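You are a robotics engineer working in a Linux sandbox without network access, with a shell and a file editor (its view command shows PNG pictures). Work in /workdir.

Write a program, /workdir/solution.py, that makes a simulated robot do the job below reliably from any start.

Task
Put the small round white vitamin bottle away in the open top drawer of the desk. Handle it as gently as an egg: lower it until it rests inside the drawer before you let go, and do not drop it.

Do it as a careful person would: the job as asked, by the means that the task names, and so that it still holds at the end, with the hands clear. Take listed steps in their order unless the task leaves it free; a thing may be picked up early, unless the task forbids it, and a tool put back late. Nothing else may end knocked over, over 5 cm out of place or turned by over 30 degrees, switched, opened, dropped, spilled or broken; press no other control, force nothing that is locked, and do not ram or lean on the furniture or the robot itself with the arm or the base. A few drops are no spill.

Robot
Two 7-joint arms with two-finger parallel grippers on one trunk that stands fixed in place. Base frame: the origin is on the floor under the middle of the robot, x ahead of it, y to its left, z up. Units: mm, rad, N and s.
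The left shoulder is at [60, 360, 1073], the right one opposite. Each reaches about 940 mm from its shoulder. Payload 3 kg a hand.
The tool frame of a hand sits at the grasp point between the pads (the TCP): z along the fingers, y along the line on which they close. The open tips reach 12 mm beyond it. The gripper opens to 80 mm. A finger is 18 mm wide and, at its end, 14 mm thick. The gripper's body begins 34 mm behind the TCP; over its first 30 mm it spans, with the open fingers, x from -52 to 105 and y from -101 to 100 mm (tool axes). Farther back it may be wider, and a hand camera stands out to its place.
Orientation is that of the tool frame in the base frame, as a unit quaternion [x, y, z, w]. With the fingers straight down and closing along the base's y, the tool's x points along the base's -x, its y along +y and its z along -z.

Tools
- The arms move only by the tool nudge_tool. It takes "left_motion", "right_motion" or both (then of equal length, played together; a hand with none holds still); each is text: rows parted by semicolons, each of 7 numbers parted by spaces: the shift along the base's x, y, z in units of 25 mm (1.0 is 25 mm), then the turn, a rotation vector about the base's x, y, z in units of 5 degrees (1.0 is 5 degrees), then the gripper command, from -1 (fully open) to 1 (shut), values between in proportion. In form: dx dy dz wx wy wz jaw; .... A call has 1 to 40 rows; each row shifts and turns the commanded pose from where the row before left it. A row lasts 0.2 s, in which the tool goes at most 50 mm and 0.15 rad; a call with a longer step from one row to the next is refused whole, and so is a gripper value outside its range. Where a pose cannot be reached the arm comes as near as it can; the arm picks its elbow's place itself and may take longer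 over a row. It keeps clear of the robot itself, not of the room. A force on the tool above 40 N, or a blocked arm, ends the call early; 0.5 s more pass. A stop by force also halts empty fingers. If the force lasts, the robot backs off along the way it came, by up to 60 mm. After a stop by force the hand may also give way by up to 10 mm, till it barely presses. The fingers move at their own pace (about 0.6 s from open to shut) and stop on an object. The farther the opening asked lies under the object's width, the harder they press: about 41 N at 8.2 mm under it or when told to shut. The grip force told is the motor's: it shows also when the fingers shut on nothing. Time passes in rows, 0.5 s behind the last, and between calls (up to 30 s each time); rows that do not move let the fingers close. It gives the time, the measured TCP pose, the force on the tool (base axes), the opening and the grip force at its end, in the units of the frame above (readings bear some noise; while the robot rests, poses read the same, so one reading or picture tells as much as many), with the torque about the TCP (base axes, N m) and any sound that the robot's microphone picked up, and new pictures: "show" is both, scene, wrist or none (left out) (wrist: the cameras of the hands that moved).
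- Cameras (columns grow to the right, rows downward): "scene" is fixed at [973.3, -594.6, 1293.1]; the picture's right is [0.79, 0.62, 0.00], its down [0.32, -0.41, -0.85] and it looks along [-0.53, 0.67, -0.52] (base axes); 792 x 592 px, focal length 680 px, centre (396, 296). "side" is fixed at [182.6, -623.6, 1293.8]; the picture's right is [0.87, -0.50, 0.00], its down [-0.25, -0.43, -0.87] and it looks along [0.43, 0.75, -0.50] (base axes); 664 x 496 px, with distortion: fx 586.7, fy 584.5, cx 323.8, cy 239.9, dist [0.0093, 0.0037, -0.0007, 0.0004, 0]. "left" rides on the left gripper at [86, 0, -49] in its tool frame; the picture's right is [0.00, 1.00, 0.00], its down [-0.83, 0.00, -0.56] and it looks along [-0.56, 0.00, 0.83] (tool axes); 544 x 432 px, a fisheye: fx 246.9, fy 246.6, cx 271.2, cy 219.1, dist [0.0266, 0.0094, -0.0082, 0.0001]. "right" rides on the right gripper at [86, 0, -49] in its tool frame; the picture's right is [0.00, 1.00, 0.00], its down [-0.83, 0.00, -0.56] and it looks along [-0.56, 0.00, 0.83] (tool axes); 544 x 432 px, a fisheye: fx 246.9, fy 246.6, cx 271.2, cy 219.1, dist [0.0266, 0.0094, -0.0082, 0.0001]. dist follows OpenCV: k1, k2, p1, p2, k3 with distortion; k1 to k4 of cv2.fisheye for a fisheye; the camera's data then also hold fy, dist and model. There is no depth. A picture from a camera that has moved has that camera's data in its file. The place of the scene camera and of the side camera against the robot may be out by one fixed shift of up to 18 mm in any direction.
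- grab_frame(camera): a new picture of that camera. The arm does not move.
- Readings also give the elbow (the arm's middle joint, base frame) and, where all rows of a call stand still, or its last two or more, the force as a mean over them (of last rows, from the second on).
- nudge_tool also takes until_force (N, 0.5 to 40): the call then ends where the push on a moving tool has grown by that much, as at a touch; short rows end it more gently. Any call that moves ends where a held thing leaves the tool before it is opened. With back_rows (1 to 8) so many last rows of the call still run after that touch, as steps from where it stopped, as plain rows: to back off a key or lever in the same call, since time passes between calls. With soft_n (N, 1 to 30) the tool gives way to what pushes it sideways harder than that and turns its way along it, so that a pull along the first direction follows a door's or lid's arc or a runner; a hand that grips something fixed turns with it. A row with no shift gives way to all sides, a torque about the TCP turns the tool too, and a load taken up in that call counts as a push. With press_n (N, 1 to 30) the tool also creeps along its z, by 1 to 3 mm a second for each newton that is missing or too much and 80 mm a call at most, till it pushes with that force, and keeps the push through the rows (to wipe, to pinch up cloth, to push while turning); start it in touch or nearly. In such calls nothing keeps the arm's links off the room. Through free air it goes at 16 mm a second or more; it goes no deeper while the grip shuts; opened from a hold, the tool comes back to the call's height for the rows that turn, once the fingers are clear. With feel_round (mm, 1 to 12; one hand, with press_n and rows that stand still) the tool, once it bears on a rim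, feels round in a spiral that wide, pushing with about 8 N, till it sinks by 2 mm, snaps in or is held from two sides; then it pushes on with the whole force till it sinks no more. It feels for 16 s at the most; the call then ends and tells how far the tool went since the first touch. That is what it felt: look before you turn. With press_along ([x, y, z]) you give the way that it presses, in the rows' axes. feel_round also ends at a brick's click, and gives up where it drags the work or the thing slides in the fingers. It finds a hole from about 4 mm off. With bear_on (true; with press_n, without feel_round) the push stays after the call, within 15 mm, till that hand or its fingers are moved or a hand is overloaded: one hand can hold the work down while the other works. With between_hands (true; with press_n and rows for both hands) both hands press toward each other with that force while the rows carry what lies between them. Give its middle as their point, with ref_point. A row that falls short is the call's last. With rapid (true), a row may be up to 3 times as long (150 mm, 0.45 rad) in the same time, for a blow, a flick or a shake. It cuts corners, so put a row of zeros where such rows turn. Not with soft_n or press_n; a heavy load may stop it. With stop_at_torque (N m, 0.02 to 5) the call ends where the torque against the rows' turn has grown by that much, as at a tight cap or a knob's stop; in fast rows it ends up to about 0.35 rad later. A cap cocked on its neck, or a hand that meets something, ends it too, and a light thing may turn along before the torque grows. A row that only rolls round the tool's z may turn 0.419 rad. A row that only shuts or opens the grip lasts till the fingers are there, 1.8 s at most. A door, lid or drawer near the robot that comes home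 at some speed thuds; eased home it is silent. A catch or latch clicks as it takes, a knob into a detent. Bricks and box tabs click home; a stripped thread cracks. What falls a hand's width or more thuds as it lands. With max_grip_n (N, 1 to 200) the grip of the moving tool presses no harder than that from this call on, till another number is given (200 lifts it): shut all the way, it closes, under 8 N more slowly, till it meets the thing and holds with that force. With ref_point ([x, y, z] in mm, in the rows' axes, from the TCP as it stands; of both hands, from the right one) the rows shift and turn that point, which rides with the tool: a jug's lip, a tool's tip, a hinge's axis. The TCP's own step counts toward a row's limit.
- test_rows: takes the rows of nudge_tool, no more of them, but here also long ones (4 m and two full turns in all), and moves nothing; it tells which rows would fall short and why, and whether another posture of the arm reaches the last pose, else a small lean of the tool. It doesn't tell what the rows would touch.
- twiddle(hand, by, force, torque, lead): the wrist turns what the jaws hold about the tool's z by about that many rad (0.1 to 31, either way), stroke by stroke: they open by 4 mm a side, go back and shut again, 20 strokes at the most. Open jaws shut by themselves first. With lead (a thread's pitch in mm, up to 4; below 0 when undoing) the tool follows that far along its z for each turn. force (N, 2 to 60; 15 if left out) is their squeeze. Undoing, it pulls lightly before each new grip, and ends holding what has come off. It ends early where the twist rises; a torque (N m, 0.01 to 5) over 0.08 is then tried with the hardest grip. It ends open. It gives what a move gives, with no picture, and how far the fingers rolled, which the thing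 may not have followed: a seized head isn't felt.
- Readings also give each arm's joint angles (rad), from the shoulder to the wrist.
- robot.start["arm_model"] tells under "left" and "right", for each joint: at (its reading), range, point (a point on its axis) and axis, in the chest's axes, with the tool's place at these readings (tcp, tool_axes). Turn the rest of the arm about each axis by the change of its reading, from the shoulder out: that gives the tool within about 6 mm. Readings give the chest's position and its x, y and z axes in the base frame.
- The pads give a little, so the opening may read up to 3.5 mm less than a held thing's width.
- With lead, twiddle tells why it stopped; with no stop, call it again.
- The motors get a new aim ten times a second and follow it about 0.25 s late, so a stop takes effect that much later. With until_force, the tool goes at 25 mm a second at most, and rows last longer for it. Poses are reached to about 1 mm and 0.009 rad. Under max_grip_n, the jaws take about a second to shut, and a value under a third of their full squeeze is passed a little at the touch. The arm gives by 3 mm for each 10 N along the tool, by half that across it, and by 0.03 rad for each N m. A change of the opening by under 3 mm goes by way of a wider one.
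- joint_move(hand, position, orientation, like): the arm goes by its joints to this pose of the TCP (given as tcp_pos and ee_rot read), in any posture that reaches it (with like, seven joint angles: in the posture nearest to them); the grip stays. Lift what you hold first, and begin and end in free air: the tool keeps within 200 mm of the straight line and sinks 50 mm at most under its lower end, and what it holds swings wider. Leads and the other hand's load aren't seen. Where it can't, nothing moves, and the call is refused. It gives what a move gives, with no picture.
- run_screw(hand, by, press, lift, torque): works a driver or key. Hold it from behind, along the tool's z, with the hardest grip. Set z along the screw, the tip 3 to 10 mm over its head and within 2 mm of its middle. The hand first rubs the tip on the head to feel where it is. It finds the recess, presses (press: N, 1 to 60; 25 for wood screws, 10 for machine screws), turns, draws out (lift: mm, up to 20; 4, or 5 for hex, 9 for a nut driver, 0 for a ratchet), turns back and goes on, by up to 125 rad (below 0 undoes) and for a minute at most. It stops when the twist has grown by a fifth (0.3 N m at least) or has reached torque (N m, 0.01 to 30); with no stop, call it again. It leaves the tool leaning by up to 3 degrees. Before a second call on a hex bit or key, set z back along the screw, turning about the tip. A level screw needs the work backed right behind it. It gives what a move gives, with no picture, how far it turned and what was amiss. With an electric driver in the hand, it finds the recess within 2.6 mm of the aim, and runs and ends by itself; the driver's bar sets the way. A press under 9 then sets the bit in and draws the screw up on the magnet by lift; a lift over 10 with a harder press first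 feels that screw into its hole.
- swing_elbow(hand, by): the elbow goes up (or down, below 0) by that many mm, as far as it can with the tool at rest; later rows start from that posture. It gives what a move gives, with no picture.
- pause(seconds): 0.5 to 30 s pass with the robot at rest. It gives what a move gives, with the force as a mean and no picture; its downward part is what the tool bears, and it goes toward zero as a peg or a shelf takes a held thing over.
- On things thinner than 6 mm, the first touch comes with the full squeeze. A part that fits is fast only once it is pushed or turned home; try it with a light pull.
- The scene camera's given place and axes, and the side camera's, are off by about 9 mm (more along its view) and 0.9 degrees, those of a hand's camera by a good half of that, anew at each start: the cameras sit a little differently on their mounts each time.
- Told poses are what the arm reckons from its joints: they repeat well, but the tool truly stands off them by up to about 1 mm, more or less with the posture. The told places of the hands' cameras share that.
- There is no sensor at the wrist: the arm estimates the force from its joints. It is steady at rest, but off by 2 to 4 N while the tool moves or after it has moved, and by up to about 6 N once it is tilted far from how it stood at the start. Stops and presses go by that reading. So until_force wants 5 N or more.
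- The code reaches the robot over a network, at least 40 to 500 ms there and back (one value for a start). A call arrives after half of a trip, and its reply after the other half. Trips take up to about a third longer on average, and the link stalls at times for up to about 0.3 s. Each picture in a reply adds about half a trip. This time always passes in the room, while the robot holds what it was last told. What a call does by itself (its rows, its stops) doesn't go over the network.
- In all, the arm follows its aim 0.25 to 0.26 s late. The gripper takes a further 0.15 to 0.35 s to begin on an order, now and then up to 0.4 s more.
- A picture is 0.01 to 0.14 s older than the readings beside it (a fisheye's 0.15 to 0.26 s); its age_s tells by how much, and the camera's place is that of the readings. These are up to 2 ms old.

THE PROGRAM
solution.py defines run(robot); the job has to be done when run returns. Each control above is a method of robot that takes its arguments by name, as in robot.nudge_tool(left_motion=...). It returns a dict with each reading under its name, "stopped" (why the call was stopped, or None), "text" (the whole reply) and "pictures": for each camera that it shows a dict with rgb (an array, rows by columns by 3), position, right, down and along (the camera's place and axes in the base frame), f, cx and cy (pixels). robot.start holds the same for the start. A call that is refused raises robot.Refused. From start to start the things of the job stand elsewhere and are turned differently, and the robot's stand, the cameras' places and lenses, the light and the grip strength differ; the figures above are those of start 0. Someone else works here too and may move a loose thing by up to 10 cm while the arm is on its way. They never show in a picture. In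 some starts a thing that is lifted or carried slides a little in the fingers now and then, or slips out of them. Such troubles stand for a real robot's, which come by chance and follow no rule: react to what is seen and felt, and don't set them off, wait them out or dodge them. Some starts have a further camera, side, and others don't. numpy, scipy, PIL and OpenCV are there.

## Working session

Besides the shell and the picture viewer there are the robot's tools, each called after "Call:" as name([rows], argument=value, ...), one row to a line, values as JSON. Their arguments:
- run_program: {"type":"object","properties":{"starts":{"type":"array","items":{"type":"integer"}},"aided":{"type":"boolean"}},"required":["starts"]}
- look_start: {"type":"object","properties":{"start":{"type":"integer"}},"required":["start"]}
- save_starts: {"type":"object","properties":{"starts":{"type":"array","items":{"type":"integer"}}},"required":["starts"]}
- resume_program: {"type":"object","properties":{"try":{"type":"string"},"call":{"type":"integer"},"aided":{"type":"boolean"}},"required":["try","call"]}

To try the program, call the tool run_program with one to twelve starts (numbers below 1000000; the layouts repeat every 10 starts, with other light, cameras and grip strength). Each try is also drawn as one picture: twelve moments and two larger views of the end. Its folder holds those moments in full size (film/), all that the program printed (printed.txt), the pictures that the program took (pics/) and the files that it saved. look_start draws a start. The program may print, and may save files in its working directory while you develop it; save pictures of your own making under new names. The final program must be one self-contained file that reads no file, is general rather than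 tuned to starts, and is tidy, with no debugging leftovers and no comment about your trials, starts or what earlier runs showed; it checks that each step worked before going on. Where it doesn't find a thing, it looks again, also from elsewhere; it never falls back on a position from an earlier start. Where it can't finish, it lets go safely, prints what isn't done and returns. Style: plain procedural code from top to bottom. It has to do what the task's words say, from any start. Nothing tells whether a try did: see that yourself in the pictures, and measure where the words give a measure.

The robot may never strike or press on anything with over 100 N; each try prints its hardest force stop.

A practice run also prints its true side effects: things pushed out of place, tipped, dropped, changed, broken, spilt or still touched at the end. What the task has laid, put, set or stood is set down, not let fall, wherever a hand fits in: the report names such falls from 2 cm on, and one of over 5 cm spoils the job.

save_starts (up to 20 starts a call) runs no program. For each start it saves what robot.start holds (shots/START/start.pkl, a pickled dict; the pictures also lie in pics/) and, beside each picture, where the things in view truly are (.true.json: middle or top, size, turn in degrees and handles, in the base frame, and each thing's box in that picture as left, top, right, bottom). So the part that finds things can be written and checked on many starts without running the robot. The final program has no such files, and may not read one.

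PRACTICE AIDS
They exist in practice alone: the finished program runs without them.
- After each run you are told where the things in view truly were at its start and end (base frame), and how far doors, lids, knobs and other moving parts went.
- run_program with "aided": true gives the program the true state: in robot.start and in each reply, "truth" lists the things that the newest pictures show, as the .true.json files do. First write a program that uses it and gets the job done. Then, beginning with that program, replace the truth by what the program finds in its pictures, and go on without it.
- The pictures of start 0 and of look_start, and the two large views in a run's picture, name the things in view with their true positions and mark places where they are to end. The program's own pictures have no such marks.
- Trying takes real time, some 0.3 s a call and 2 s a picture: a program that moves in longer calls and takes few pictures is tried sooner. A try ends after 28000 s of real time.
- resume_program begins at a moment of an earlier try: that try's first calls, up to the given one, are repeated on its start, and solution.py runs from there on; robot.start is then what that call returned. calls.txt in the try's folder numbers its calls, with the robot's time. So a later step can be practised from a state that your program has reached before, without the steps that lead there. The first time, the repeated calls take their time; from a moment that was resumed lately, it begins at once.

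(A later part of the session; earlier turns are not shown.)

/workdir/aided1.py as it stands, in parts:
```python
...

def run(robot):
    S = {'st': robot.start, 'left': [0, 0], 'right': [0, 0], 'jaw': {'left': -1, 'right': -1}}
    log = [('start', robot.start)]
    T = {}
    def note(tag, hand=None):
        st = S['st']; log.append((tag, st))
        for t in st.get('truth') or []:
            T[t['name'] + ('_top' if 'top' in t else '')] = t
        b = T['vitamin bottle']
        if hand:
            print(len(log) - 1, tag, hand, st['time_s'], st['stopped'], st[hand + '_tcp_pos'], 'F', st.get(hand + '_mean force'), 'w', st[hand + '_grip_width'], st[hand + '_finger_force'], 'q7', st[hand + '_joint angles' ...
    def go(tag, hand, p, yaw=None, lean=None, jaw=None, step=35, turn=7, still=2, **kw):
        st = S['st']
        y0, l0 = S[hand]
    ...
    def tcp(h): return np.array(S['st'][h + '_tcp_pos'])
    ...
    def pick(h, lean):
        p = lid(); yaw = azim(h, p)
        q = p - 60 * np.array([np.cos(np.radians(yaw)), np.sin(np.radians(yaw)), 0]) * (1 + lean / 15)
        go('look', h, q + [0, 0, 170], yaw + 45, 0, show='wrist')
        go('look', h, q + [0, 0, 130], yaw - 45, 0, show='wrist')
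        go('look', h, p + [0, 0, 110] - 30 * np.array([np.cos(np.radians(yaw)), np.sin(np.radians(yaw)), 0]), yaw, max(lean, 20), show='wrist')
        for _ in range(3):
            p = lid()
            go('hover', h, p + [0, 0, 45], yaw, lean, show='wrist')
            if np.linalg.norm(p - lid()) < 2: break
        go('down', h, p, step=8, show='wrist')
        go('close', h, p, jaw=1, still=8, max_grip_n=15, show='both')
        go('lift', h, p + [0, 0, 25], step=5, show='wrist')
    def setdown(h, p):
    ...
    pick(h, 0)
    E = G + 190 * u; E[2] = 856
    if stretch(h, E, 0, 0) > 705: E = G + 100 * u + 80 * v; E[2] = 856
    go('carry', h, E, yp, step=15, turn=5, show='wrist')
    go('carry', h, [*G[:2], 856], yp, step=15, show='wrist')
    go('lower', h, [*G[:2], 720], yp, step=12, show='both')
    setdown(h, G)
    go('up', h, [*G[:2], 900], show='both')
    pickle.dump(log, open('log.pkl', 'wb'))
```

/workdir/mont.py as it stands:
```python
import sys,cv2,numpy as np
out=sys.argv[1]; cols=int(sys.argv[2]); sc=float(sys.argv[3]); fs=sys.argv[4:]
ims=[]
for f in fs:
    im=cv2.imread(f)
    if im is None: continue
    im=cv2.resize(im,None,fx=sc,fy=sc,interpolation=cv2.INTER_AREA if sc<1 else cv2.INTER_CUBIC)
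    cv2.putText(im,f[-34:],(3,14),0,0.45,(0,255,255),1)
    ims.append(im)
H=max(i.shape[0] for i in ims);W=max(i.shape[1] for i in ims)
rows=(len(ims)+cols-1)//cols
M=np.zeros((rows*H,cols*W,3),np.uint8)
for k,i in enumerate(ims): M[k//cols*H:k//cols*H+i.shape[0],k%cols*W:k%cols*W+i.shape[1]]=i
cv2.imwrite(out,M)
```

Call:
run_program(starts=[0], aided=true)

```text
start 0: the program ran to its end; ended at 70 s after 22 calls; force stops 0; side effects: none; picture: runs/003_start0/film.png
truly, at the start (base frame, mm): vitamin bottle middle [620.0, 141.0, 788.0], turned -164.0 degrees; top desk drawer top [711.0, -117.0, 567.0], turned -45.0 degrees; lid middle [620.0, 141.0, 830.0], turned -164.0 degrees; drinking straw middle [594.0, 508.0, 844.0], turned -47.0 degrees; ballpoint pen middle [600.0, 410.0, 746.0], turned 14.0 degrees; plastic cup middle [612.0, 503.0, 820.0], turned -45.0 degrees; felt marker middle [584.0, 434.0, 746.0], turned -66.0 degrees; spare keycap middle [649.0, 403.0, 745.0], turned -10.0 degrees; marker cap middle [633.0, 456.0, 747.0], turned -66.0 degrees; short pen middle [540.0, 476.0, 743.0], turned 73.0 degrees; earbud case lid middle [508.0, 499.0, 751.0], turned to -0.0 degrees (shut 0.0, open 105.0); empty earbud case middle [508.0, 499.0, 744.0], turned -15.0 degrees
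truly, at the end (base frame, mm): vitamin bottle middle [661.0, -179.0, 615.0], turned 6.0 degrees; top desk drawer top [711.0, -117.0, 567.0], turned -45.0 degrees; lid middle [661.0, -179.0, 657.0], turned 6.0 degrees; top desk drawer middle [691.0, -138.0, 609.0], slid to 280.0 (shut 0.0, open 290.0); eraser middle [687.0, -150.0, 573.0], turned -46.0 degrees; usb stick middle [630.0, -199.0, 571.0], turned -50.0 degrees; drinking straw middle [594.0, 508.0, 844.0], turned -47.0 degrees; highlighter middle [736.0, -93.0, 576.0], turned -42.0 degrees; plastic cup middle [612.0, 503.0, 820.0], turned -45.0 degrees; earbud case lid middle [508.0, 499.0, 751.0], turned to -0.0 degrees (shut 0.0, open 105.0); usb stick middle [793.0, -44.0, 571.0], turned -38.0 degrees; empty earbud case middle [508.0, 499.0, 744.0], turned -15.0 degrees; short pen middle [540.0, 476.0, 743.0], turned 73.0 degrees; felt marker middle [584.0, 434.0, 746.0], turned -66.0 degrees; memory stick middle [557.0, 549.0, 745.0], turned 155.0 degrees; ballpoint pen middle [600.0, 410.0, 746.0], turned 14.0 degrees
truly, parts that move: earbud case lid turns from 0 (shut) to 105 (open) degrees: -0 at the start, -0 to -0 on the way, -0 at the end; top desk drawer slides from 0 (shut) to 290 (open) mm: 280 at the start, 280 to 280 on the way, 280 at the end; low c synth key slides from 0 (shut) to 6 (open) mm: -0 at the start, -0 to -0 on the way, -0 at the end; low d synth key slides from 0 (shut) to 6 (open) mm: -0 at the start, -0 to -0 on the way, -0 at the end; low e synth key slides from 0 (shut) to 6 (open) mm: -0 at the start, -0 to -0 on the way, -0 at the end; low f synth key slides from 0 (shut) to 6 (open) mm: -0 at the start, -0 to -0 on the way, -0 at the end
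 | B [620.0, 141.0, 788.0] 0 [620.0, 141.0, 830.0] []
8 up right 22.4 None [611.7, -228.4, 980.3] F [-0.79, -2.06, 0.6] w 79.9 0.1 q7 -0.016 | B [620.0, 141.0, 788.0] 0 [620.0, 141.0, 830.0] []
9 look right 25.6 None [575.1, 100.2, 1001.3] F [0.15, -1.84, 1.26] w 79.9 0.0 q7 -0.613 | B [620.0, 141.0, 788.0] 0 [620.0, 141.0, 830.0] []
10 look right 29.4 None [575.1, 101.9, 961.4] F [-0.45, -2.69, 0.22] w 79.9 0.0 q7 0.876 | B [620.0, 141.0, 788.0] 0 [620.0, 141.0, 830.0] []
11 look right 32.2 None [597.5, 120.7, 941.4] F [-0.38, -1.1, 1.33] w 79.9 0.1 q7 0.264 | B [620.0, 141.0, 788.0] 0 [620.0, 141.0, 830.0] []
12 hover right 34.0 None [619.9, 141.4, 875.8] F [0.26, -1.88, -0.32] w 79.9 0.1 q7 0.154 | B [620.0, 141.0, 788.0] 0 [620.0, 141.0, 830.0] []
13 down right 36.3 None [619.8, 140.2, 830.4] F [-0.48, -2.2, -0.18] w 79.9 0.1 q7 0.159 | B [620.0, 141.0, 788.0] 0 [620.0, 141.0, 830.0] []
14 close right 38.9 None [620.6, 141.1, 831.0] F [-0.26, -2.36, 0.12] w 49.9 0.0 q7 0.166 | B [620.0, 141.0, 788.0] 0 [620.0, 141.0, 830.0] []
15 lift right 41.4 None [619.7, 141.7, 856.0] F [0.22, -1.72, -0.53] w 38.4 12.1 q7 0.155 | B [620.0, 141.0, 813.0] 0 [620.0, 141.0, 855.0] []
16 carry right 49.4 None [674.1, -53.0, 856.1] F [0.24, -1.33, 0.08] w 38.4 11.9 q7 -2.815 | B [674.0, -53.0, 813.0] 1 [674.0, -53.0, 855.0] []
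17 carry right 52.4 None [660.4, -177.1, 856.4] F [0.33, -1.12, 0.08] w 38.4 12.7 q7 -2.927 | B [660.0, -178.0, 813.0] 1 [660.0, -177.0, 856.0] []
18 lower right 56.0 None [659.8, -178.6, 719.6] F [0.22, -1.14, -0.55] w 38.4 12.2 q7 -2.852 | B [660.0, -179.0, 677.0] 0 [660.0, -179.0, 719.0] []
19 low right 58.2 None [661.3, -178.6, 672.1] F [-1.35, -1.69, -1.27] w 38.4 12.5 q7 -2.831 | B [661.0, -179.0, 629.0] 0 [661.0, -179.0, 672.0] []
20 touch right 62.9 stopped in row 20 (right hand): the force on the tool changed by as much as was asked; the commanded pose now lies on the row's line, as far along as the tool got [662.2, -178.6, 658.2] F None w 38.4 12.7 q7 -2.84 | B [662.0, -179.0, 615.0] 0 [662.0, -179.0, 658.0] []
21 open right 65.2 None [662.2, -178.6, 658.3] F [-1.28, -2.5, 0.19] w 60.5 0.1 q7 -2.831 | B [661.0, -179.0, 615.0] 0 [661.0, -179.0, 657.0] []
22 rise right 67.6 None [661.4, -178.6, 718.5] F [-1.61, -1.85, 1.11] w 60.5 0.0 q7 -2.854 | B [661.0, -179.0, 615.0] 0 [661.0, -179.0, 657.0] []
23 up right 70.0 None [661.3, -178.2, 898.9] F [-1.58, -1.19, 0.25] w 60.5 0.0 q7 -2.983 | B [661.0, -179.0, 615.0] 0 [661.0, -179.0, 657.0] []
```

```bash
cd /workdir; ls runs/003_start0/pics | grep png | tr '\n' ' '; python3 mont.py v/a.png 3 1 $(ls runs/003_start0/pics/*right.png | tail -n 12 | head -n 9)
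```

```text
000_left.png 000_right.png 000_scene.png 000_side.png 005_right.png 006_right.png 008_right.png 011_right.png 012_right.png 014_right.png 015_right.png 016_right.png 018_right.png 018_scene.png 019_right.png 020_right.png 022_right.png 023_right.png 023_scene.png 024_right.png 025_right.png 025_scene.png 026_right.png 027_right.png 027_scene.png 028_right.png 028_scene.png 
```

View /workdir/v/a.png

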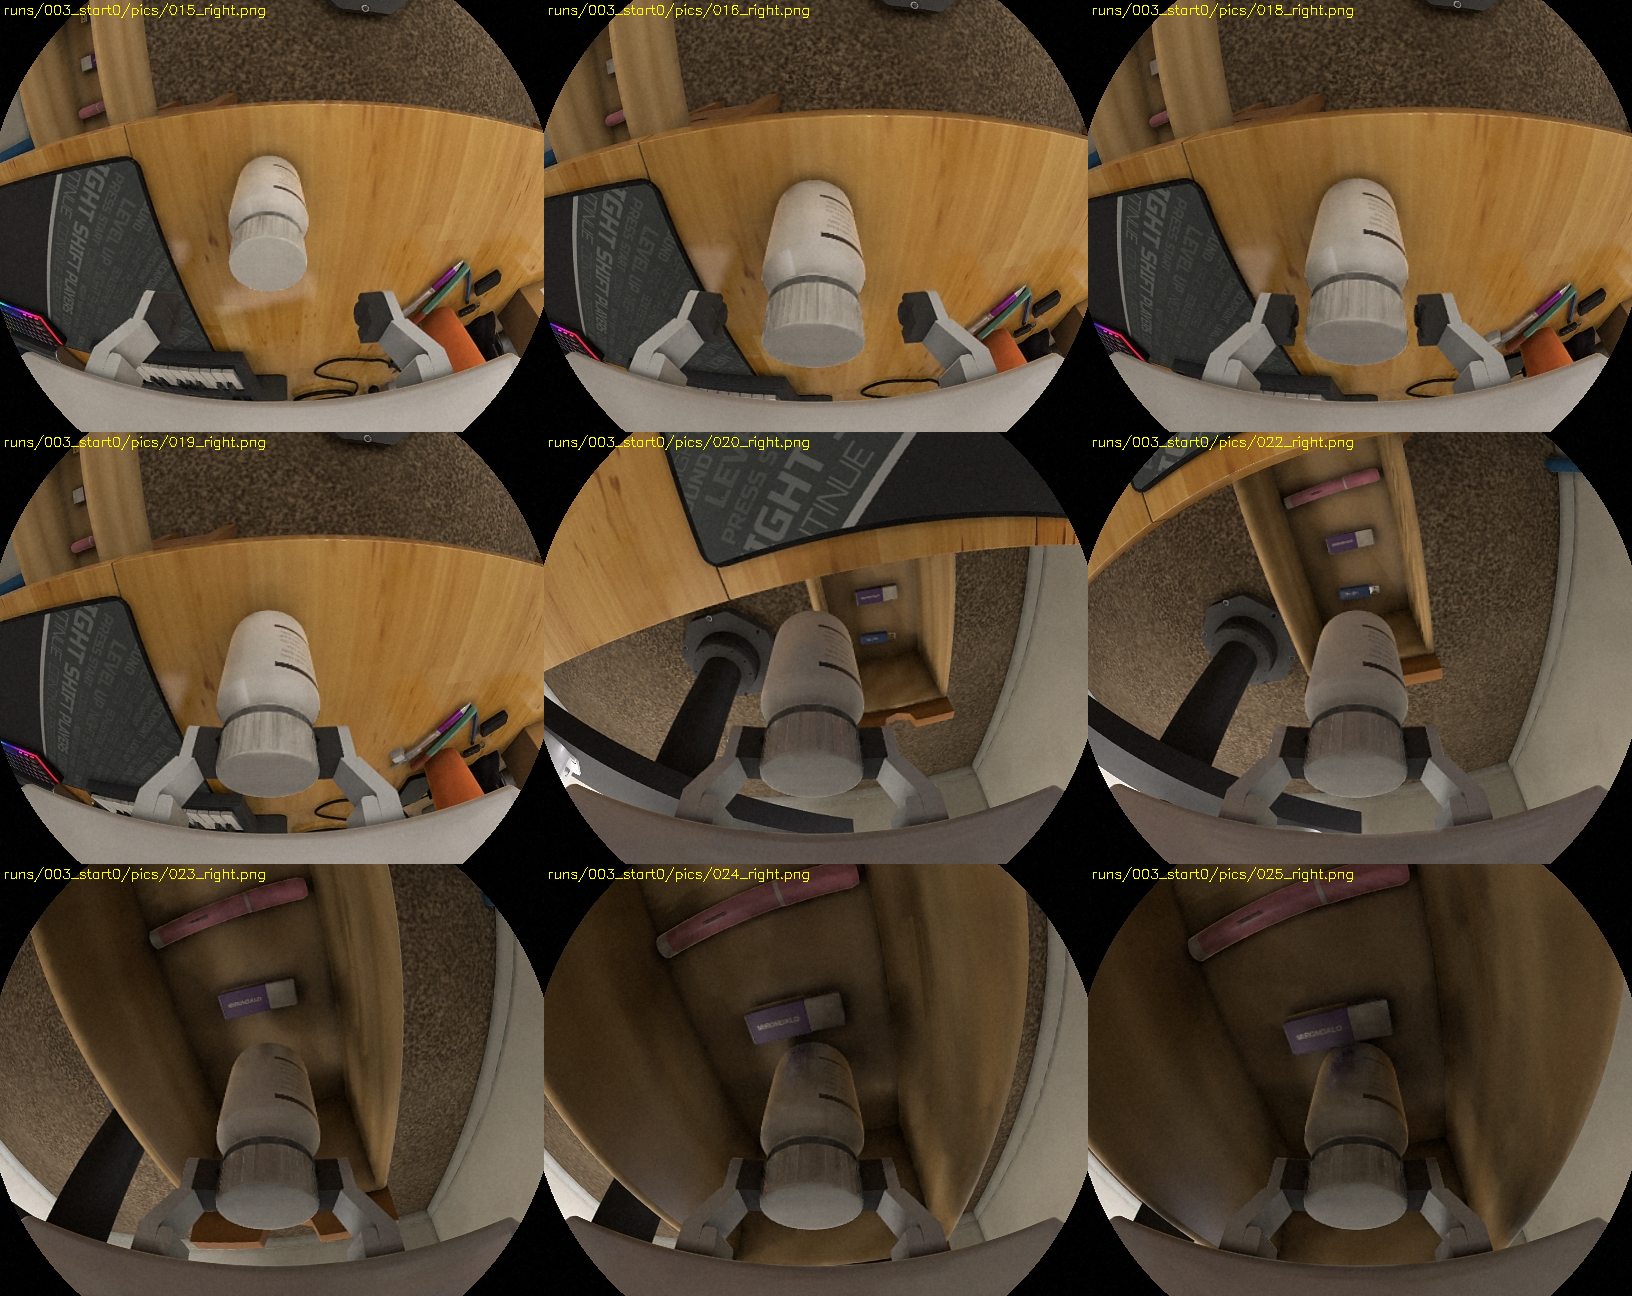

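View /workdir/runs/003_start0/film.png

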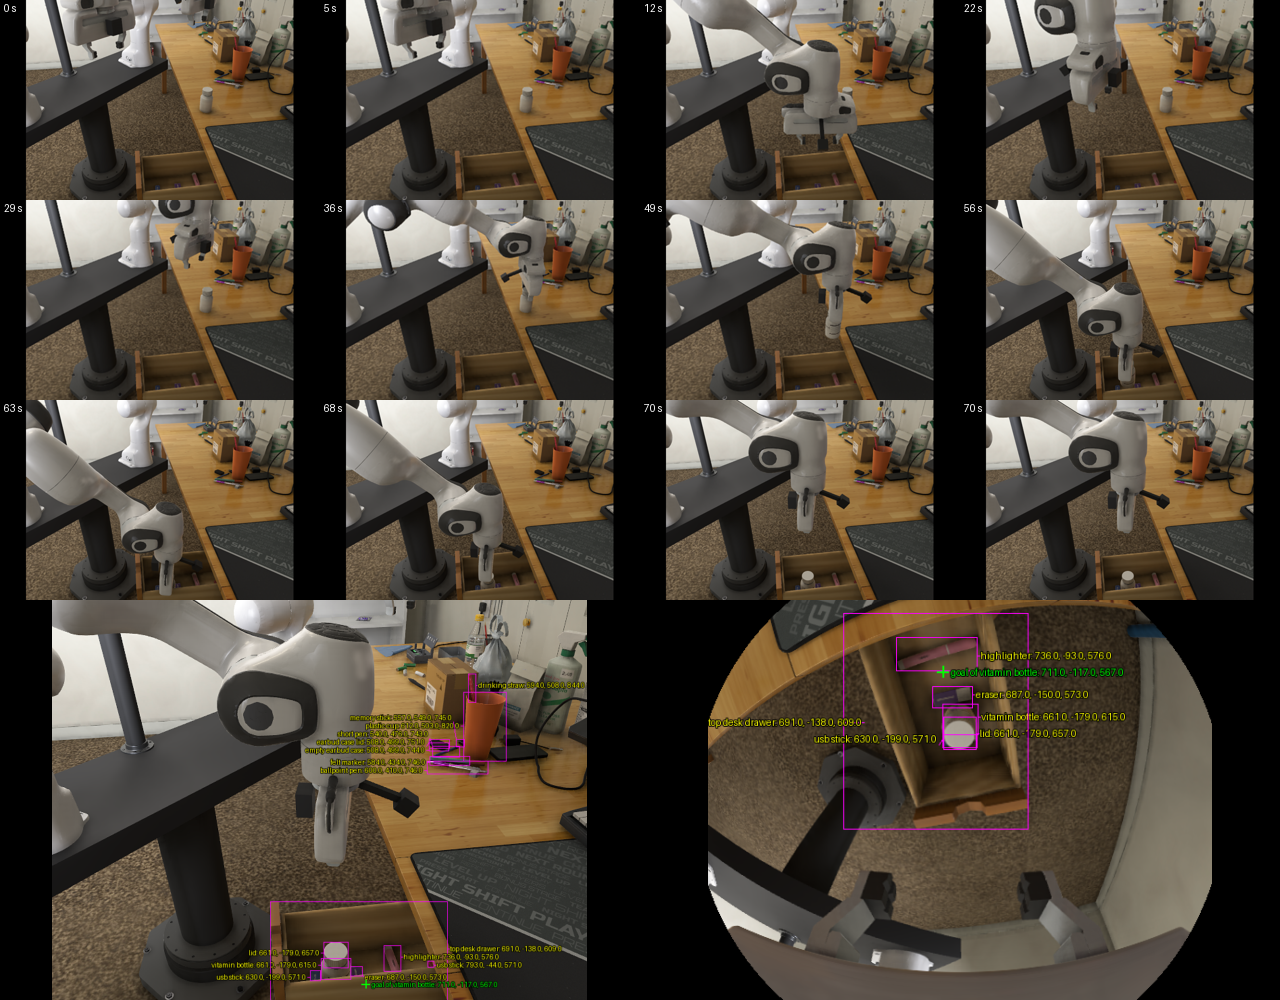

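```bash
cd /workdir; python3 - <<'E'
s=open('aided1.py').read()
s=s.replace("""        go('close', h, p, jaw=1, still=8, max_grip_n=15, show='both')
""","""        go('near', h, p, jaw=-.25, still=2)
        S['jaw'][h] = 1
        for _ in range(4):
            S['st'] = robot.nudge_tool(**{h + '_motion': '0 0 0 0 0 0 1;0 0 0 0 0 0 1;0 0 0 0 0 0 1'}, max_grip_n=15); note('close', h)
            if S['st'][h + '_finger_force'] > 8: break
        go('held', h, tcp(h), show='wrist')
""")
s=s.replace("    pickle.dump(log, open('log.pkl', 'wb'))\n","    pickle.dump(log, open('log.pkl', 'wb'))\n    print('END')\n")
s=s.replace("            print(len(log) - 1, tag, hand, st['time_s'], st['stopped'],","            print(len(log) - 1, tag, hand, st['time_s'], (st['stopped'] or '')[:90],")
s=s.replace("def run(robot):","def run(robot):\n    import io, contextlib\n    with open('trace.txt', 'w') as f, contextlib.redirect_stdout(f):\n        run2(robot)\n\ndef run2(robot):")
open('aided1.py','w').write(s)
E
cp aided1.py solution.py
```

```text
(no output)
```

Call:
run_program(starts=[1,2,3,4,8,9], aided=true)

```text
start 1: the program ran to its end; ended at 121 s after 40 calls; force stops 0; side effects: none; picture: runs/004_start1/film.png
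truly, at the start (base frame, mm): vitamin bottle middle [861.0, 85.0, 788.0], turned -58.0 degrees; top desk drawer top [570.0, -186.0, 567.0], turned -90.0 degrees; lid middle [861.0, 85.0, 830.0], turned -58.0 degrees
truly, at the end (base frame, mm): vitamin bottle middle [491.0, -185.0, 615.0], turned 91.0 degrees; top desk drawer top [570.0, -186.0, 567.0], turned -90.0 degrees; lid middle [491.0, -185.0, 657.0], turned 91.0 degrees; top desk drawer middle [541.0, -186.0, 609.0], slid to 280.0 (shut 0.0, open 290.0); eraser middle [530.0, -192.0, 573.0], turned -91.0 degrees; usb stick middle [455.0, -186.0, 571.0], turned -95.0 degrees; highlighter middle [605.0, -186.0, 576.0], turned -87.0 degrees; usb stick middle [680.0, -192.0, 571.0], turned -83.0 degrees
truly, parts that move: earbud case lid turns from 0 (shut) to 105 (open) degrees: -0 at the start, -0 to -0 on the way, -0 at the end; low c synth key slides from 0 (shut) to 6 (open) mm: -0 at the start, -0 to -0 on the way, -0 at the end; low d synth key slides from 0 (shut) to 6 (open) mm: -0 at the start, -0 to -0 on the way, -0 at the end; low e synth key slides from 0 (shut) to 6 (open) mm: -0 at the start, -0 to -0 on the way, -0 at the end; low c sharp synth key slides from 0 (shut) to 6 (open) mm: -0 at the start, -0 to -0 on the way, -0 at the end; low d sharp synth key slides from 0 (shut) to 6 (open) mm: -0 at the start, -0 to -0 on the way, -0 at the end; low f synth key slides from 0 (shut) to 6 (open) mm: -0 at the start, -0 to -0 on the way, -0 at the end; low g synth key slides from 0 (shut) to 6 (open) mm: -0 at the start, -0 to -0 on the way, -0 at the end

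start 2: the program ran to its end; ended at 118 s after 40 calls; force stops 0; side effects: none; picture: runs/004_start2/film.png
truly, at the start (base frame, mm): vitamin bottle middle [660.0, 171.0, 788.0], turned 55.0 degrees; top desk drawer top [711.0, -117.0, 567.0], turned -45.0 degrees; lid middle [660.0, 171.0, 830.0], turned 55.0 degrees; drinking straw middle [594.0, 508.0, 844.0], turned -47.0 degrees; spare keycap middle [649.0, 403.0, 745.0], turned -10.0 degrees; plastic cup middle [612.0, 503.0, 820.0], turned -45.0 degrees; ballpoint pen middle [600.0, 410.0, 746.0], turned 14.0 degrees; felt marker middle [584.0, 434.0, 746.0], turned -66.0 degrees; marker cap middle [633.0, 456.0, 747.0], turned -66.0 degrees; laptop cable plug middle [856.0, 545.0, 918.0], turned -28.0 degrees; low c synth key middle [920.0, 324.0, 777.0], slid to -0.0 (shut 0.0, open 6.0); laptop control key middle [897.0, 531.0, 932.0], slid to -0.0 (shut 0.0, open 1.0); low d synth key middle [933.0, 307.0, 777.0], slid to -0.0 (shut 0.0, open 6.0); laptop function key middle [915.0, 521.0, 932.0], slid to -0.0 (shut 0.0, open 1.0); laptop system key middle [933.0, 511.0, 932.0], slid to -0.0 (shut 0.0, open 1.0); short pen middle [540.0, 476.0, 743.0], turned 73.0 degrees
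truly, at the end (base frame, mm): vitamin bottle middle [667.0, -187.0, 615.0], turned -129.0 degrees; top desk drawer top [711.0, -117.0, 567.0], turned -45.0 degrees; lid middle [667.0, -187.0, 657.0], turned -129.0 degrees; top desk drawer middle [691.0, -138.0, 609.0], slid to 280.0 (shut 0.0, open 290.0); eraser middle [687.0, -150.0, 573.0], turned -46.0 degrees; usb stick middle [630.0, -199.0, 571.0], turned -50.0 degrees; drinking straw middle [594.0, 508.0, 844.0], turned -47.0 degrees; highlighter middle [736.0, -93.0, 576.0], turned -42.0 degrees; plastic cup middle [612.0, 503.0, 820.0], turned -45.0 degrees; earbud case lid middle [508.0, 499.0, 751.0], turned to -0.0 degrees (shut 0.0, open 105.0); empty earbud case middle [508.0, 499.0, 744.0], turned -15.0 degrees; short pen middle [540.0, 476.0, 743.0], turned 73.0 degrees; felt marker middle [584.0, 434.0, 746.0], turned -66.0 degrees; ballpoint pen middle [600.0, 410.0, 746.0], turned 14.0 degrees; taped cardboard box middle [419.0, 733.0, 817.0], turned -45.0 degrees; drawstring lens pouch middle [566.0, 665.0, 814.0], turned -45.0 degrees
truly, parts that move: low c synth key slides from 0 (shut) to 6 (open) mm: -0 at the start, -0 to -0 on the way, -0 at the end; laptop control key slides from 0 (shut) to 1 (open) mm: -0 at the start, -0 to -0 on the way, -0 at the end; low d synth key slides from 0 (shut) to 6 (open) mm: -0 at the start, -0 to -0 on the way, -0 at the end; laptop function key slides from 0 (shut) to 1 (open) mm: -0 at the start, -0 to -0 on the way, -0 at the end; laptop system key slides from 0 (shut) to 1 (open) mm: -0 at the start, -0 to -0 on the way, -0 at the end; earbud case lid turns from 0 (shut) to 105 (open) degrees: -0 at the start, -0 to -0 on the way, -0 at the end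; low e synth key slides from 0 (shut) to 6 (open) mm: -0 at the start, -0 to -0 on the way, -0 at the end; low c sharp synth key slides from 0 (shut) to 6 (open) mm: -0 at the start, -0 to -0 on the way, -0 at the end

start 3: the program ran to its end; ended at 129 s after 40 calls; force stops 0; side effects: none; picture: runs/004_start3/film.png
truly, at the start (base frame, mm): vitamin bottle middle [825.0, 52.0, 788.0], turned 6.0 degrees; top desk drawer top [520.0, -236.0, 567.0], turned -90.0 degrees; lid middle [825.0, 52.0, 830.0], turned 6.0 degrees; drinking straw middle [879.0, 289.0, 844.0], turned -92.0 degrees; ballpoint pen middle [814.0, 216.0, 746.0], turned -31.0 degrees; felt marker middle [820.0, 244.0, 746.0], turned -111.0 degrees; plastic cup middle [888.0, 273.0, 820.0], turned -90.0 degrees; spare keycap middle [844.0, 176.0, 745.0], turned -55.0 degrees; short pen middle [818.0, 305.0, 743.0], turned 28.0 degrees; earbud case lid middle [812.0, 343.0, 751.0], turned to -0.0 degrees (shut 0.0, open 105.0); marker cap middle [871.0, 225.0, 747.0], turned -111.0 degrees; empty earbud case middle [812.0, 343.0, 744.0], turned -60.0 degrees; memory stick middle [882.0, 345.0, 745.0], turned 110.0 degrees
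truly, at the end (base frame, mm): vitamin bottle middle [441.0, -233.0, 615.0], turned 156.0 degrees; top desk drawer top [520.0, -236.0, 567.0], turned -90.0 degrees; lid middle [441.0, -233.0, 657.0], turned 156.0 degrees; top desk drawer middle [491.0, -236.0, 609.0], slid to 280.0 (shut 0.0, open 290.0); eraser middle [480.0, -242.0, 573.0], turned -91.0 degrees; usb stick middle [405.0, -236.0, 571.0], turned -95.0 degrees; highlighter middle [555.0, -236.0, 576.0], turned -87.0 degrees
truly, parts that move: earbud case lid turns from 0 (shut) to 105 (open) degrees: -0 at the start, -0 to -0 on the way, -0 at the end; low c synth key slides from 0 (shut) to 6 (open) mm: -0 at the start, -0 to -0 on the way, -0 at the end; low d synth key slides from 0 (shut) to 6 (open) mm: -0 at the start, -0 to -0 on the way, -0 at the end; low c sharp synth key slides from 0 (shut) to 6 (open) mm: -0 at the start, -0 to -0 on the way, -0 at the end; low e synth key slides from 0 (shut) to 6 (open) mm: -0 at the start, -0 to -0 on the way, -0 at the end; low d sharp synth key slides from 0 (shut) to 6 (open) mm: -0 at the start, -0 to -0 on the way, -0 at the end; laptop control key slides from 0 (shut) to 1 (open) mm: -0 at the start, -0 to -0 on the way, -0 at the end; low f synth key slides from 0 (shut) to 6 (open) mm: -0 at the start, -0 to -0 on the way, -0 at the end

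start 4: the program crashed; ended at 83 s after 34 calls; force stops 0; side effects: none; picture: runs/004_start4/film.png
truly, at the start (base frame, mm): vitamin bottle middle [554.0, 317.0, 788.0], turned 155.0 degrees; top desk drawer top [711.0, -47.0, 567.0], turned -45.0 degrees; lid middle [554.0, 317.0, 830.0], turned 155.0 degrees; drinking straw middle [594.0, 578.0, 844.0], turned -47.0 degrees; ballpoint pen middle [600.0, 481.0, 746.0], turned 14.0 degrees; felt marker middle [584.0, 505.0, 746.0], turned -66.0 degrees; plastic cup middle [612.0, 573.0, 820.0], turned -45.0 degrees; spare keycap middle [649.0, 473.0, 745.0], turned -10.0 degrees; top desk drawer middle [691.0, -67.0, 609.0], slid to 280.0 (shut 0.0, open 290.0); marker cap middle [633.0, 527.0, 747.0], turned -66.0 degrees; short pen middle [540.0, 546.0, 743.0], turned 73.0 degrees; earbud case lid middle [508.0, 569.0, 751.0], turned to -0.0 degrees (shut 0.0, open 105.0); empty earbud case middle [508.0, 569.0, 744.0], turned -15.0 degrees; usb stick middle [630.0, -128.0, 571.0], turned -50.0 degrees
truly, at the end (base frame, mm): vitamin bottle middle [753.0, 94.0, 791.0], turned 153.0 degrees; top desk drawer top [711.0, -47.0, 567.0], turned -45.0 degrees; lid middle [753.0, 94.0, 833.0], turned 153.0 degrees; top desk drawer middle [691.0, -67.0, 609.0], slid to 280.0 (shut 0.0, open 290.0); highlighter middle [736.0, -22.0, 576.0], turned -42.0 degrees; drinking straw middle [594.0, 578.0, 844.0], turned -47.0 degrees; low g synth key middle [977.0, 339.0, 777.0], slid to -0.0 (shut 0.0, open 6.0); low a synth key middle [992.0, 326.0, 777.0], slid to -0.0 (shut 0.0, open 6.0); eraser middle [687.0, -79.0, 573.0], turned -46.0 degrees; low d synth key middle [933.0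, 378.0, 777.0], slid to -0.0 (shut 0.0, open 6.0); low f synth key middle [965.0, 356.0, 777.0], slid to -0.0 (shut 0.0, open 6.0); low e synth key middle [951.0, 367.0, 777.0], slid to -0.0 (shut 0.0, open 6.0); low b synth key middle [1011.0, 315.0, 777.0], slid to -0.0 (shut 0.0, open 6.0); middle c synth key middle [1024.0, 304.0, 777.0], slid to -0.0 (shut 0.0, open 6.0); middle d synth key middle [1037.0, 287.0, 777.0], slid to -0.0 (shut 0.0, open 6.0); low c synth key middle [920.0, 395.0, 777.0], slid to -0.0 (shut 0.0, open 6.0)
truly, parts that move: top desk drawer slides from 0 (shut) to 290 (open) mm: 280 at the start, 280 to 280 on the way, 280 at the end; earbud case lid turns from 0 (shut) to 105 (open) degrees: -0 at the start, -0 to -0 on the way, -0 at the end; low c synth key slides from 0 (shut) to 6 (open) mm: -0 at the start, -0 to -0 on the way, -0 at the end; low d synth key slides from 0 (shut) to 6 (open) mm: -0 at the start, -0 to -0 on the way, -0 at the end; low g synth key slides from 0 (shut) to 6 (open) mm: -0 at the start, -0 to -0 on the way, -0 at the end; low a synth key slides from 0 (shut) to 6 (open) mm: -0 at the start, -0 to -0 on the way, -0 at the end; low f synth key slides from 0 (shut) to 6 (open) mm: -0 at the start, -0 to -0 on the way, -0 at the end; low b synth key slides from 0 (shut) to 6 (open) mm: -0 at the start, -0 to -0 on the way, -0 at the end
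Traceback (most recent call last):
  File "solution.py", line 22, in run
    run2(robot)
    ~~~~^^^^^^^
  File "solution.py", line 124, in run2
    go('carry', h, [*G[:2], 856], yp, step=15, show='wrist')
    ~~^^^^^^^^^^^^^^^^^^^^^^^^^^^^^^^^^^^^^^^^^^^^^^^^^^^^^^
  File "solution.py", line 53, in go
    S['st'] = robot.nudge_tool(**{hand + '_motion': ';'.join(' '.join('%.4f' % v for v in r) for r in part)}, **k)
              ~~~~~~~~~~~~~~~~^^^^^^^^^^^^^^^^^^^^^^^^^^^^^^^^^^^^^^^^^^^^^^^^^^^^^^^^^^^^^^^^^^^^^^^^^^^^^^^^^^^^
Refused: row 1 steps farther than a row can; nothing moved

start 8: the program crashed; ended at 73 s after 26 calls; force stops 0; side effects: none; picture: runs/004_start8/film.png
truly, at the start (base frame, mm): vitamin bottle middle [571.0, 342.0, 788.0], turned 105.0 degrees; top desk drawer top [782.0, -47.0, 567.0], turned -45.0 degrees; lid middle [571.0, 342.0, 830.0], turned 105.0 degrees; drinking straw middle [665.0, 578.0, 844.0], turned -47.0 degrees; plastic cup middle [682.0, 573.0, 820.0], turned -45.0 degrees; felt marker middle [654.0, 505.0, 746.0], turned -66.0 degrees; ballpoint pen middle [670.0, 481.0, 746.0], turned 14.0 degrees; earbud case lid middle [579.0, 569.0, 751.0], turned to -0.0 degrees (shut 0.0, open 105.0); short pen middle [610.0, 546.0, 743.0], turned 73.0 degrees; empty earbud case middle [579.0, 569.0, 744.0], turned -15.0 degrees; spare keycap middle [720.0, 473.0, 745.0], turned -10.0 degrees; marker cap middle [704.0, 527.0, 747.0], turned -66.0 degrees; memory stick middle [628.0, 620.0, 745.0], turned 155.0 degrees
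truly, at the end (base frame, mm): vitamin bottle middle [820.0, 84.0, 791.0], turned 106.0 degrees; top desk drawer top [782.0, -47.0, 567.0], turned -45.0 degrees; lid middle [820.0, 84.0, 833.0], turned 106.0 degrees; top desk drawer middle [762.0, -67.0, 609.0], slid to 280.0 (shut 0.0, open 290.0); drinking straw middle [665.0, 578.0, 844.0], turned -47.0 degrees; earbud case lid middle [579.0, 569.0, 751.0], turned to -0.0 degrees (shut 0.0, open 105.0); highlighter middle [807.0, -22.0, 576.0], turned -42.0 degrees; empty earbud case middle [579.0, 569.0, 744.0], turned -15.0 degrees; plastic cup middle [682.0, 573.0, 820.0], turned -45.0 degrees; eraser middle [758.0, -79.0, 573.0], turned -46.0 degrees; short pen middle [610.0, 546.0, 743.0], turned 73.0 degrees; usb stick middle [864.0, 27.0, 571.0], turned -38.0 degrees; felt marker middle [654.0, 505.0, 746.0], turned -66.0 degrees; usb stick middle [701.0, -128.0, 571.0], turned -50.0 degrees
truly, parts that move: earbud case lid turns from 0 (shut) to 105 (open) degrees: -0 at the start, -0 to -0 on the way, -0 at the end; top desk drawer slides from 0 (shut) to 290 (open) mm: 280 at the start, 280 to 280 on the way, 280 at the end; low g synth key slides from 0 (shut) to 6 (open) mm: -0 at the start, -0 to -0 on the way, -0 at the end; low a synth key slides from 0 (shut) to 6 (open) mm: -0 at the start, -0 to -0 on the way, -0 at the end; low d synth key slides from 0 (shut) to 6 (open) mm: -0 at the start, -0 to -0 on the way, -0 at the end; low f synth key slides from 0 (shut) to 6 (open) mm: -0 at the start, -0 to -0 on the way, -0 at the end; low e synth key slides from 0 (shut) to 6 (open) mm: -0 at the start, -0 to -0 on the way, -0 at the end; low b synth key slides from 0 (shut) to 6 (open) mm: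 -0 at the start, -0 to -0 on the way, -0 at the end
Traceback (most recent call last):
  File "solution.py", line 22, in run
    run2(robot)
    ~~~~^^^^^^^
  File "solution.py", line 120, in run2
    pick(h, 0)
    ~~~~^^^^^^
  File "solution.py", line 76, in pick
    go('look', h, p + [0, 0, 110] - 30 * np.array([np.cos(np.radians(yaw)), np.sin(np.radians(yaw)), 0]), yaw, max(lean, 20), show='wrist')
    ~~^^^^^^^^^^^^^^^^^^^^^^^^^^^^^^^^^^^^^^^^^^^^^^^^^^^^^^^^^^^^^^^^^^^^^^^^^^^^^^^^^^^^^^^^^^^^^^^^^^^^^^^^^^^^^^^^^^^^^^^^^^^^^^^^^^^^^
  File "solution.py", line 53, in go
    S['st'] = robot.nudge_tool(**{hand + '_motion': ';'.join(' '.join('%.4f' % v for v in r) for r in part)}, **k)
              ~~~~~~~~~~~~~~~~^^^^^^^^^^^^^^^^^^^^^^^^^^^^^^^^^^^^^^^^^^^^^^^^^^^^^^^^^^^^^^^^^^^^^^^^^^^^^^^^^^^^
Refused: row 1 steps farther than a row can; nothing moved

start 9: the program crashed; ended at 75 s after 26 calls; force stops 0; side effects: none; picture: runs/004_start9/film.png
truly, at the start (base frame, mm): vitamin bottle middle [848.0, 334.0, 788.0], turned 53.0 degrees; top desk drawer top [747.0, -11.0, 567.0], turned -45.0 degrees; drinking straw middle [630.0, 614.0, 844.0], turned -47.0 degrees; plastic cup middle [647.0, 609.0, 820.0], turned -45.0 degrees; ballpoint pen middle [635.0, 516.0, 746.0], turned 14.0 degrees; felt marker middle [619.0, 541.0, 746.0], turned -66.0 degrees; spare keycap middle [684.0, 509.0, 745.0], turned -10.0 degrees; short pen middle [575.0, 582.0, 743.0], turned 73.0 degrees; earbud case lid middle [544.0, 605.0, 751.0], turned to -0.0 degrees (shut 0.0, open 105.0); marker cap middle [669.0, 563.0, 747.0], turned -66.0 degrees; empty earbud case middle [544.0, 605.0, 744.0], turned -15.0 degrees; lid middle [848.0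, 334.0, 830.0], turned 53.0 degrees; memory stick middle [592.0, 656.0, 745.0], turned 155.0 degrees; laptop cable plug middle [891.0, 652.0, 918.0], turned -28.0 degrees
truly, at the end (base frame, mm): vitamin bottle middle [789.0, 117.0, 791.0], turned 53.0 degrees; top desk drawer top [747.0, -11.0, 567.0], turned -45.0 degrees; lid middle [789.0, 117.0, 833.0], turned 53.0 degrees; drinking straw middle [630.0, 614.0, 844.0], turned -47.0 degrees; top desk drawer middle [726.0, -31.0, 609.0], slid to 280.0 (shut 0.0, open 290.0); plastic cup middle [647.0, 609.0, 820.0], turned -45.0 degrees; earbud case lid middle [544.0, 605.0, 751.0], turned to -0.0 degrees (shut 0.0, open 105.0); highlighter middle [771.0, 14.0, 576.0], turned -42.0 degrees; empty earbud case middle [544.0, 605.0, 744.0], turned -15.0 degrees; felt marker middle [619.0, 541.0, 746.0], turned -66.0 degrees; short pen middle [575.0, 582.0, 743.0], turned 73.0 degrees; usb stick middle [829.0, 63.0, 571.0], turned -38.0 degrees; eraser middle [723.0, -44.0, 573.0], turned -46.0 degrees; ballpoint pen middle [635.0, 516.0, 746.0], turned 14.0 degrees
truly, parts that move: earbud case lid turns from 0 (shut) to 105 (open) degrees: -0 at the start, -0 to -0 on the way, -0 at the end; low c synth key slides from 0 (shut) to 6 (open) mm: -0 at the start, -0 to -0 on the way, -0 at the end; low d synth key slides from 0 (shut) to 6 (open) mm: -0 at the start, -0 to -0 on the way, -0 at the end; low e synth key slides from 0 (shut) to 6 (open) mm: -0 at the start, -0 to -0 on the way, -0 at the end; low c sharp synth key slides from 0 (shut) to 6 (open) mm: -0 at the start, -0 to -0 on the way, -0 at the end; low f synth key slides from 0 (shut) to 6 (open) mm: -0 at the start, -0 to -0 on the way,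 -0 at the end; low d sharp synth key slides from 0 (shut) to 6 (open) mm: -0 at the start, -0 to -0 on the way, -0 at the end; low g synth key slides from 0 (shut) to 6 (open) mm: -0 at the start, -0 to -0 on the way, -0 at the end
Traceback (most recent call last):
  File "solution.py", line 22, in run
    run2(robot)
    ~~~~^^^^^^^
  File "solution.py", line 120, in run2
    pick(h, 0)
    ~~~~^^^^^^
  File "solution.py", line 76, in pick
    go('look', h, p + [0, 0, 110] - 30 * np.array([np.cos(np.radians(yaw)), np.sin(np.radians(yaw)), 0]), yaw, max(lean, 20), show='wrist')
    ~~^^^^^^^^^^^^^^^^^^^^^^^^^^^^^^^^^^^^^^^^^^^^^^^^^^^^^^^^^^^^^^^^^^^^^^^^^^^^^^^^^^^^^^^^^^^^^^^^^^^^^^^^^^^^^^^^^^^^^^^^^^^^^^^^^^^^^
  File "solution.py", line 53, in go
    S['st'] = robot.nudge_tool(**{hand + '_motion': ';'.join(' '.join('%.4f' % v for v in r) for r in part)}, **k)
              ~~~~~~~~~~~~~~~~^^^^^^^^^^^^^^^^^^^^^^^^^^^^^^^^^^^^^^^^^^^^^^^^^^^^^^^^^^^^^^^^^^^^^^^^^^^^^^^^^^^^
Refused: row 1 steps farther than a row can; nothing moved
```

```bash
cd /workdir; for s in 4 8; do echo == $s; sed -E 's/ F (None|\[[^]]*\])//; s/\[\]$//' runs/004_start$s/trace.txt | cut -c1-210 | tail -n 12; done; for s in 1 2 3 4 8 9; do grep -h stretch runs/004_start$s/trace.txt | sed 's/np.float64//g'; done | cut -c1-120; grep -h -E "touch|close" runs/004_start1/trace.txt | cut -c1-230
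```

```text
== 4
23 survey right 57.8  [611.1, -157.9, 798.3] w 80.0 0.1 q7 -3.056 | B [753.0, 94.0, 791.0] 0 [753.0, 94.0, 833.0] 
24 up right 64.4  [610.8, -158.1, 980.4] w 80.0 0.1 q7 -0.017 | B [753.0, 94.0, 791.0] 0 [753.0, 94.0, 833.0] 
25 look right 67.0  [702.9, 60.9, 1001.2] w 80.0 0.0 q7 -0.691 | B [753.0, 94.0, 791.0] 0 [753.0, 94.0, 833.0] 
26 look right 70.6  [703.1, 61.4, 960.6] w 80.0 0.1 q7 0.81 | B [753.0, 94.0, 791.0] 0 [753.0, 94.0, 833.0] 
27 look right 73.2  [727.8, 77.1, 941.7] w 80.0 0.0 q7 0.119 | B [753.0, 94.0, 791.0] 0 [753.0, 94.0, 833.0] 
28 hover right 74.6  [746.5, 90.4, 889.8] w 80.0 0.0 q7 0.042 | B [753.0, 94.0, 791.0] 0 [753.0, 94.0, 833.0] 
29 down right 75.4  [746.9, 90.1, 889.7] w 80.0 0.1 q7 0.037 | B [753.0, 94.0, 791.0] 0 [753.0, 94.0, 833.0] 
30 near right 76.7  [746.0, 89.4, 886.6] w 49.9 0.1 q7 0.033 | B [753.0, 94.0, 791.0] 0 [753.0, 94.0, 833.0] 
31 close right 80.1  [746.0, 89.4, 886.6] w 0.0 20.5 q7 0.033 | B [753.0, 94.0, 791.0] 0 [753.0, 94.0, 833.0] 
32 held right 80.8  [746.0, 89.4, 886.6] w 0.0 21.1 q7 0.033 | B [753.0, 94.0, 791.0] 0 [753.0, 94.0, 833.0] 
33 lift right 81.7  [746.0, 89.4, 886.6] w 0.0 20.9 q7 0.033 | B [753.0, 94.0, 791.0] 0 [753.0, 94.0, 833.0] 
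34 carry right 82.7  [744.8, 88.7, 886.5] w 0.0 19.9 q7 0.017 | B [753.0, 94.0, 791.0] 0 [753.0, 94.0, 833.0] 
== 8
15 touch left 38.2 stopped in row 34 (left hand): the force on the tool changed by as much as was asked; the  [818.3, 81.9, 834.0] w 38.9 14.1 q7 0.328 | B [819.0, 81.0, 791.0] 1 [819.0, 81.0, 834.0] 
16 open left 40.6  [817.5, 82.4, 833.9] w 60.0 0.1 q7 0.328 | B [820.0, 84.0, 791.0] 0 [820.0, 84.0, 833.0] 
17 rise left 43.1  [816.7, 82.8, 893.9] w 60.0 0.1 q7 0.307 | B [820.0, 84.0, 791.0] 0 [820.0, 84.0, 833.0] 
18 up left 44.2  [816.1, 83.1, 911.0] w 60.0 0.1 q7 0.307 | B [820.0, 84.0, 791.0] 0 [820.0, 84.0, 833.0] 
19 park left 49.1  [399.4, 431.2, 1100.2] w 60.0 0.0 q7 -0.065 | B [820.0, 84.0, 791.0] 0 [820.0, 84.0, 833.0] 
20 up right 50.5  [400.2, -432.1, 1099.9] w 80.0 0.2 q7 -0.099 | B [820.0, 84.0, 791.0] 0 [820.0, 84.0, 833.0] 
21 survey right 54.7  [760.1, -79.9, 898.2] w 80.0 0.0 q7 -0.487 | B [820.0, 84.0, 791.0] 0 [820.0, 84.0, 833.0] 
22 survey right 58.4  [766.6, -102.1, 838.7] w 80.0 0.0 q7 -1.796 | B [820.0, 84.0, 791.0] 0 [820.0, 84.0, 833.0] 
23 survey right 62.2  [681.8, -157.8, 798.8] w 80.0 0.0 q7 -3.105 | B [820.0, 84.0, 791.0] 0 [820.0, 84.0, 833.0] 
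24 up right 68.9  [682.4, -158.6, 980.3] w 80.0 0.2 q7 -0.03 | B [820.0, 84.0, 791.0] 0 [820.0, 84.0, 833.0] 
25 look right 71.2  [755.1, 24.6, 998.2] w 80.0 0.0 q7 -0.639 | B [820.0, 84.0, 791.0] 0 [820.0, 84.0, 833.0] 
26 look right 72.6  [755.6, 28.7, 990.1] w 80.0 0.1 q7 -0.478 | B [820.0, 84.0, 791.0] 0 [820.0, 84.0, 833.0] 
stretch {'left': ((759.6986338013567), (648.1889548995329)), 'right': ((829.0502092585102), (427.8284633771086))}
stretch {'left': ((542.1944376299773), (748.308037777597)), 'right': ((714.0829468518106), (578.3077779433328))}
stretch {'left': ((737.5060573269427), (659.7716982839522)), 'right': ((781.6734895555701), (373.53704012301694))}
stretch {'left': ((409.3668831626557), (705.2526154310772)), 'right': ((750.8883366409309), (600.4802309782606))}
stretch {'left': ((424.7613692650255), (760.0501938871037)), 'right': ((781.0731180973299), (662.8056317141619))}
stretch {'left': ((701.3027364480452), (712.8148414177479)), 'right': ((962.6745531900795), (645.1313112556296))}
10 close left 22.0  [860.9, 85.0, 830.9] F [-1.61, 1.33, 0.53] w 39.4 12.3 q7 0.051 | B [861.0, 85.0, 788.0] 0 [861.0, 84.0, 831.0] []
15 touch left 37.0 stopped in row 19 (left hand): the force on the tool changed by as much as was asked; the  [684.9, 9.0, 831.0] F None w 39.4 11.8 q7 0.353 | B [685.0, 8.0, 788.0] 0 [685.0, 8.0, 831.0] []
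31 close right 86.2  [683.7, 9.2, 831.5] F [0.4, -0.04, -0.52] w 39.3 13.2 q7 0.33 | B [685.0, 9.0, 788.0] 0 [685.0, 9.0, 830.0] []
38 touch right 112.7 stopped in row 19 (right hand): the force on the tool changed by as much as was asked; the [491.7, -194.2, 658.9] F None w 39.3 12.9 q7 -1.799 | B [490.0, -196.0, 615.0] 1 [491.0, -195.0, 658.0] []
```

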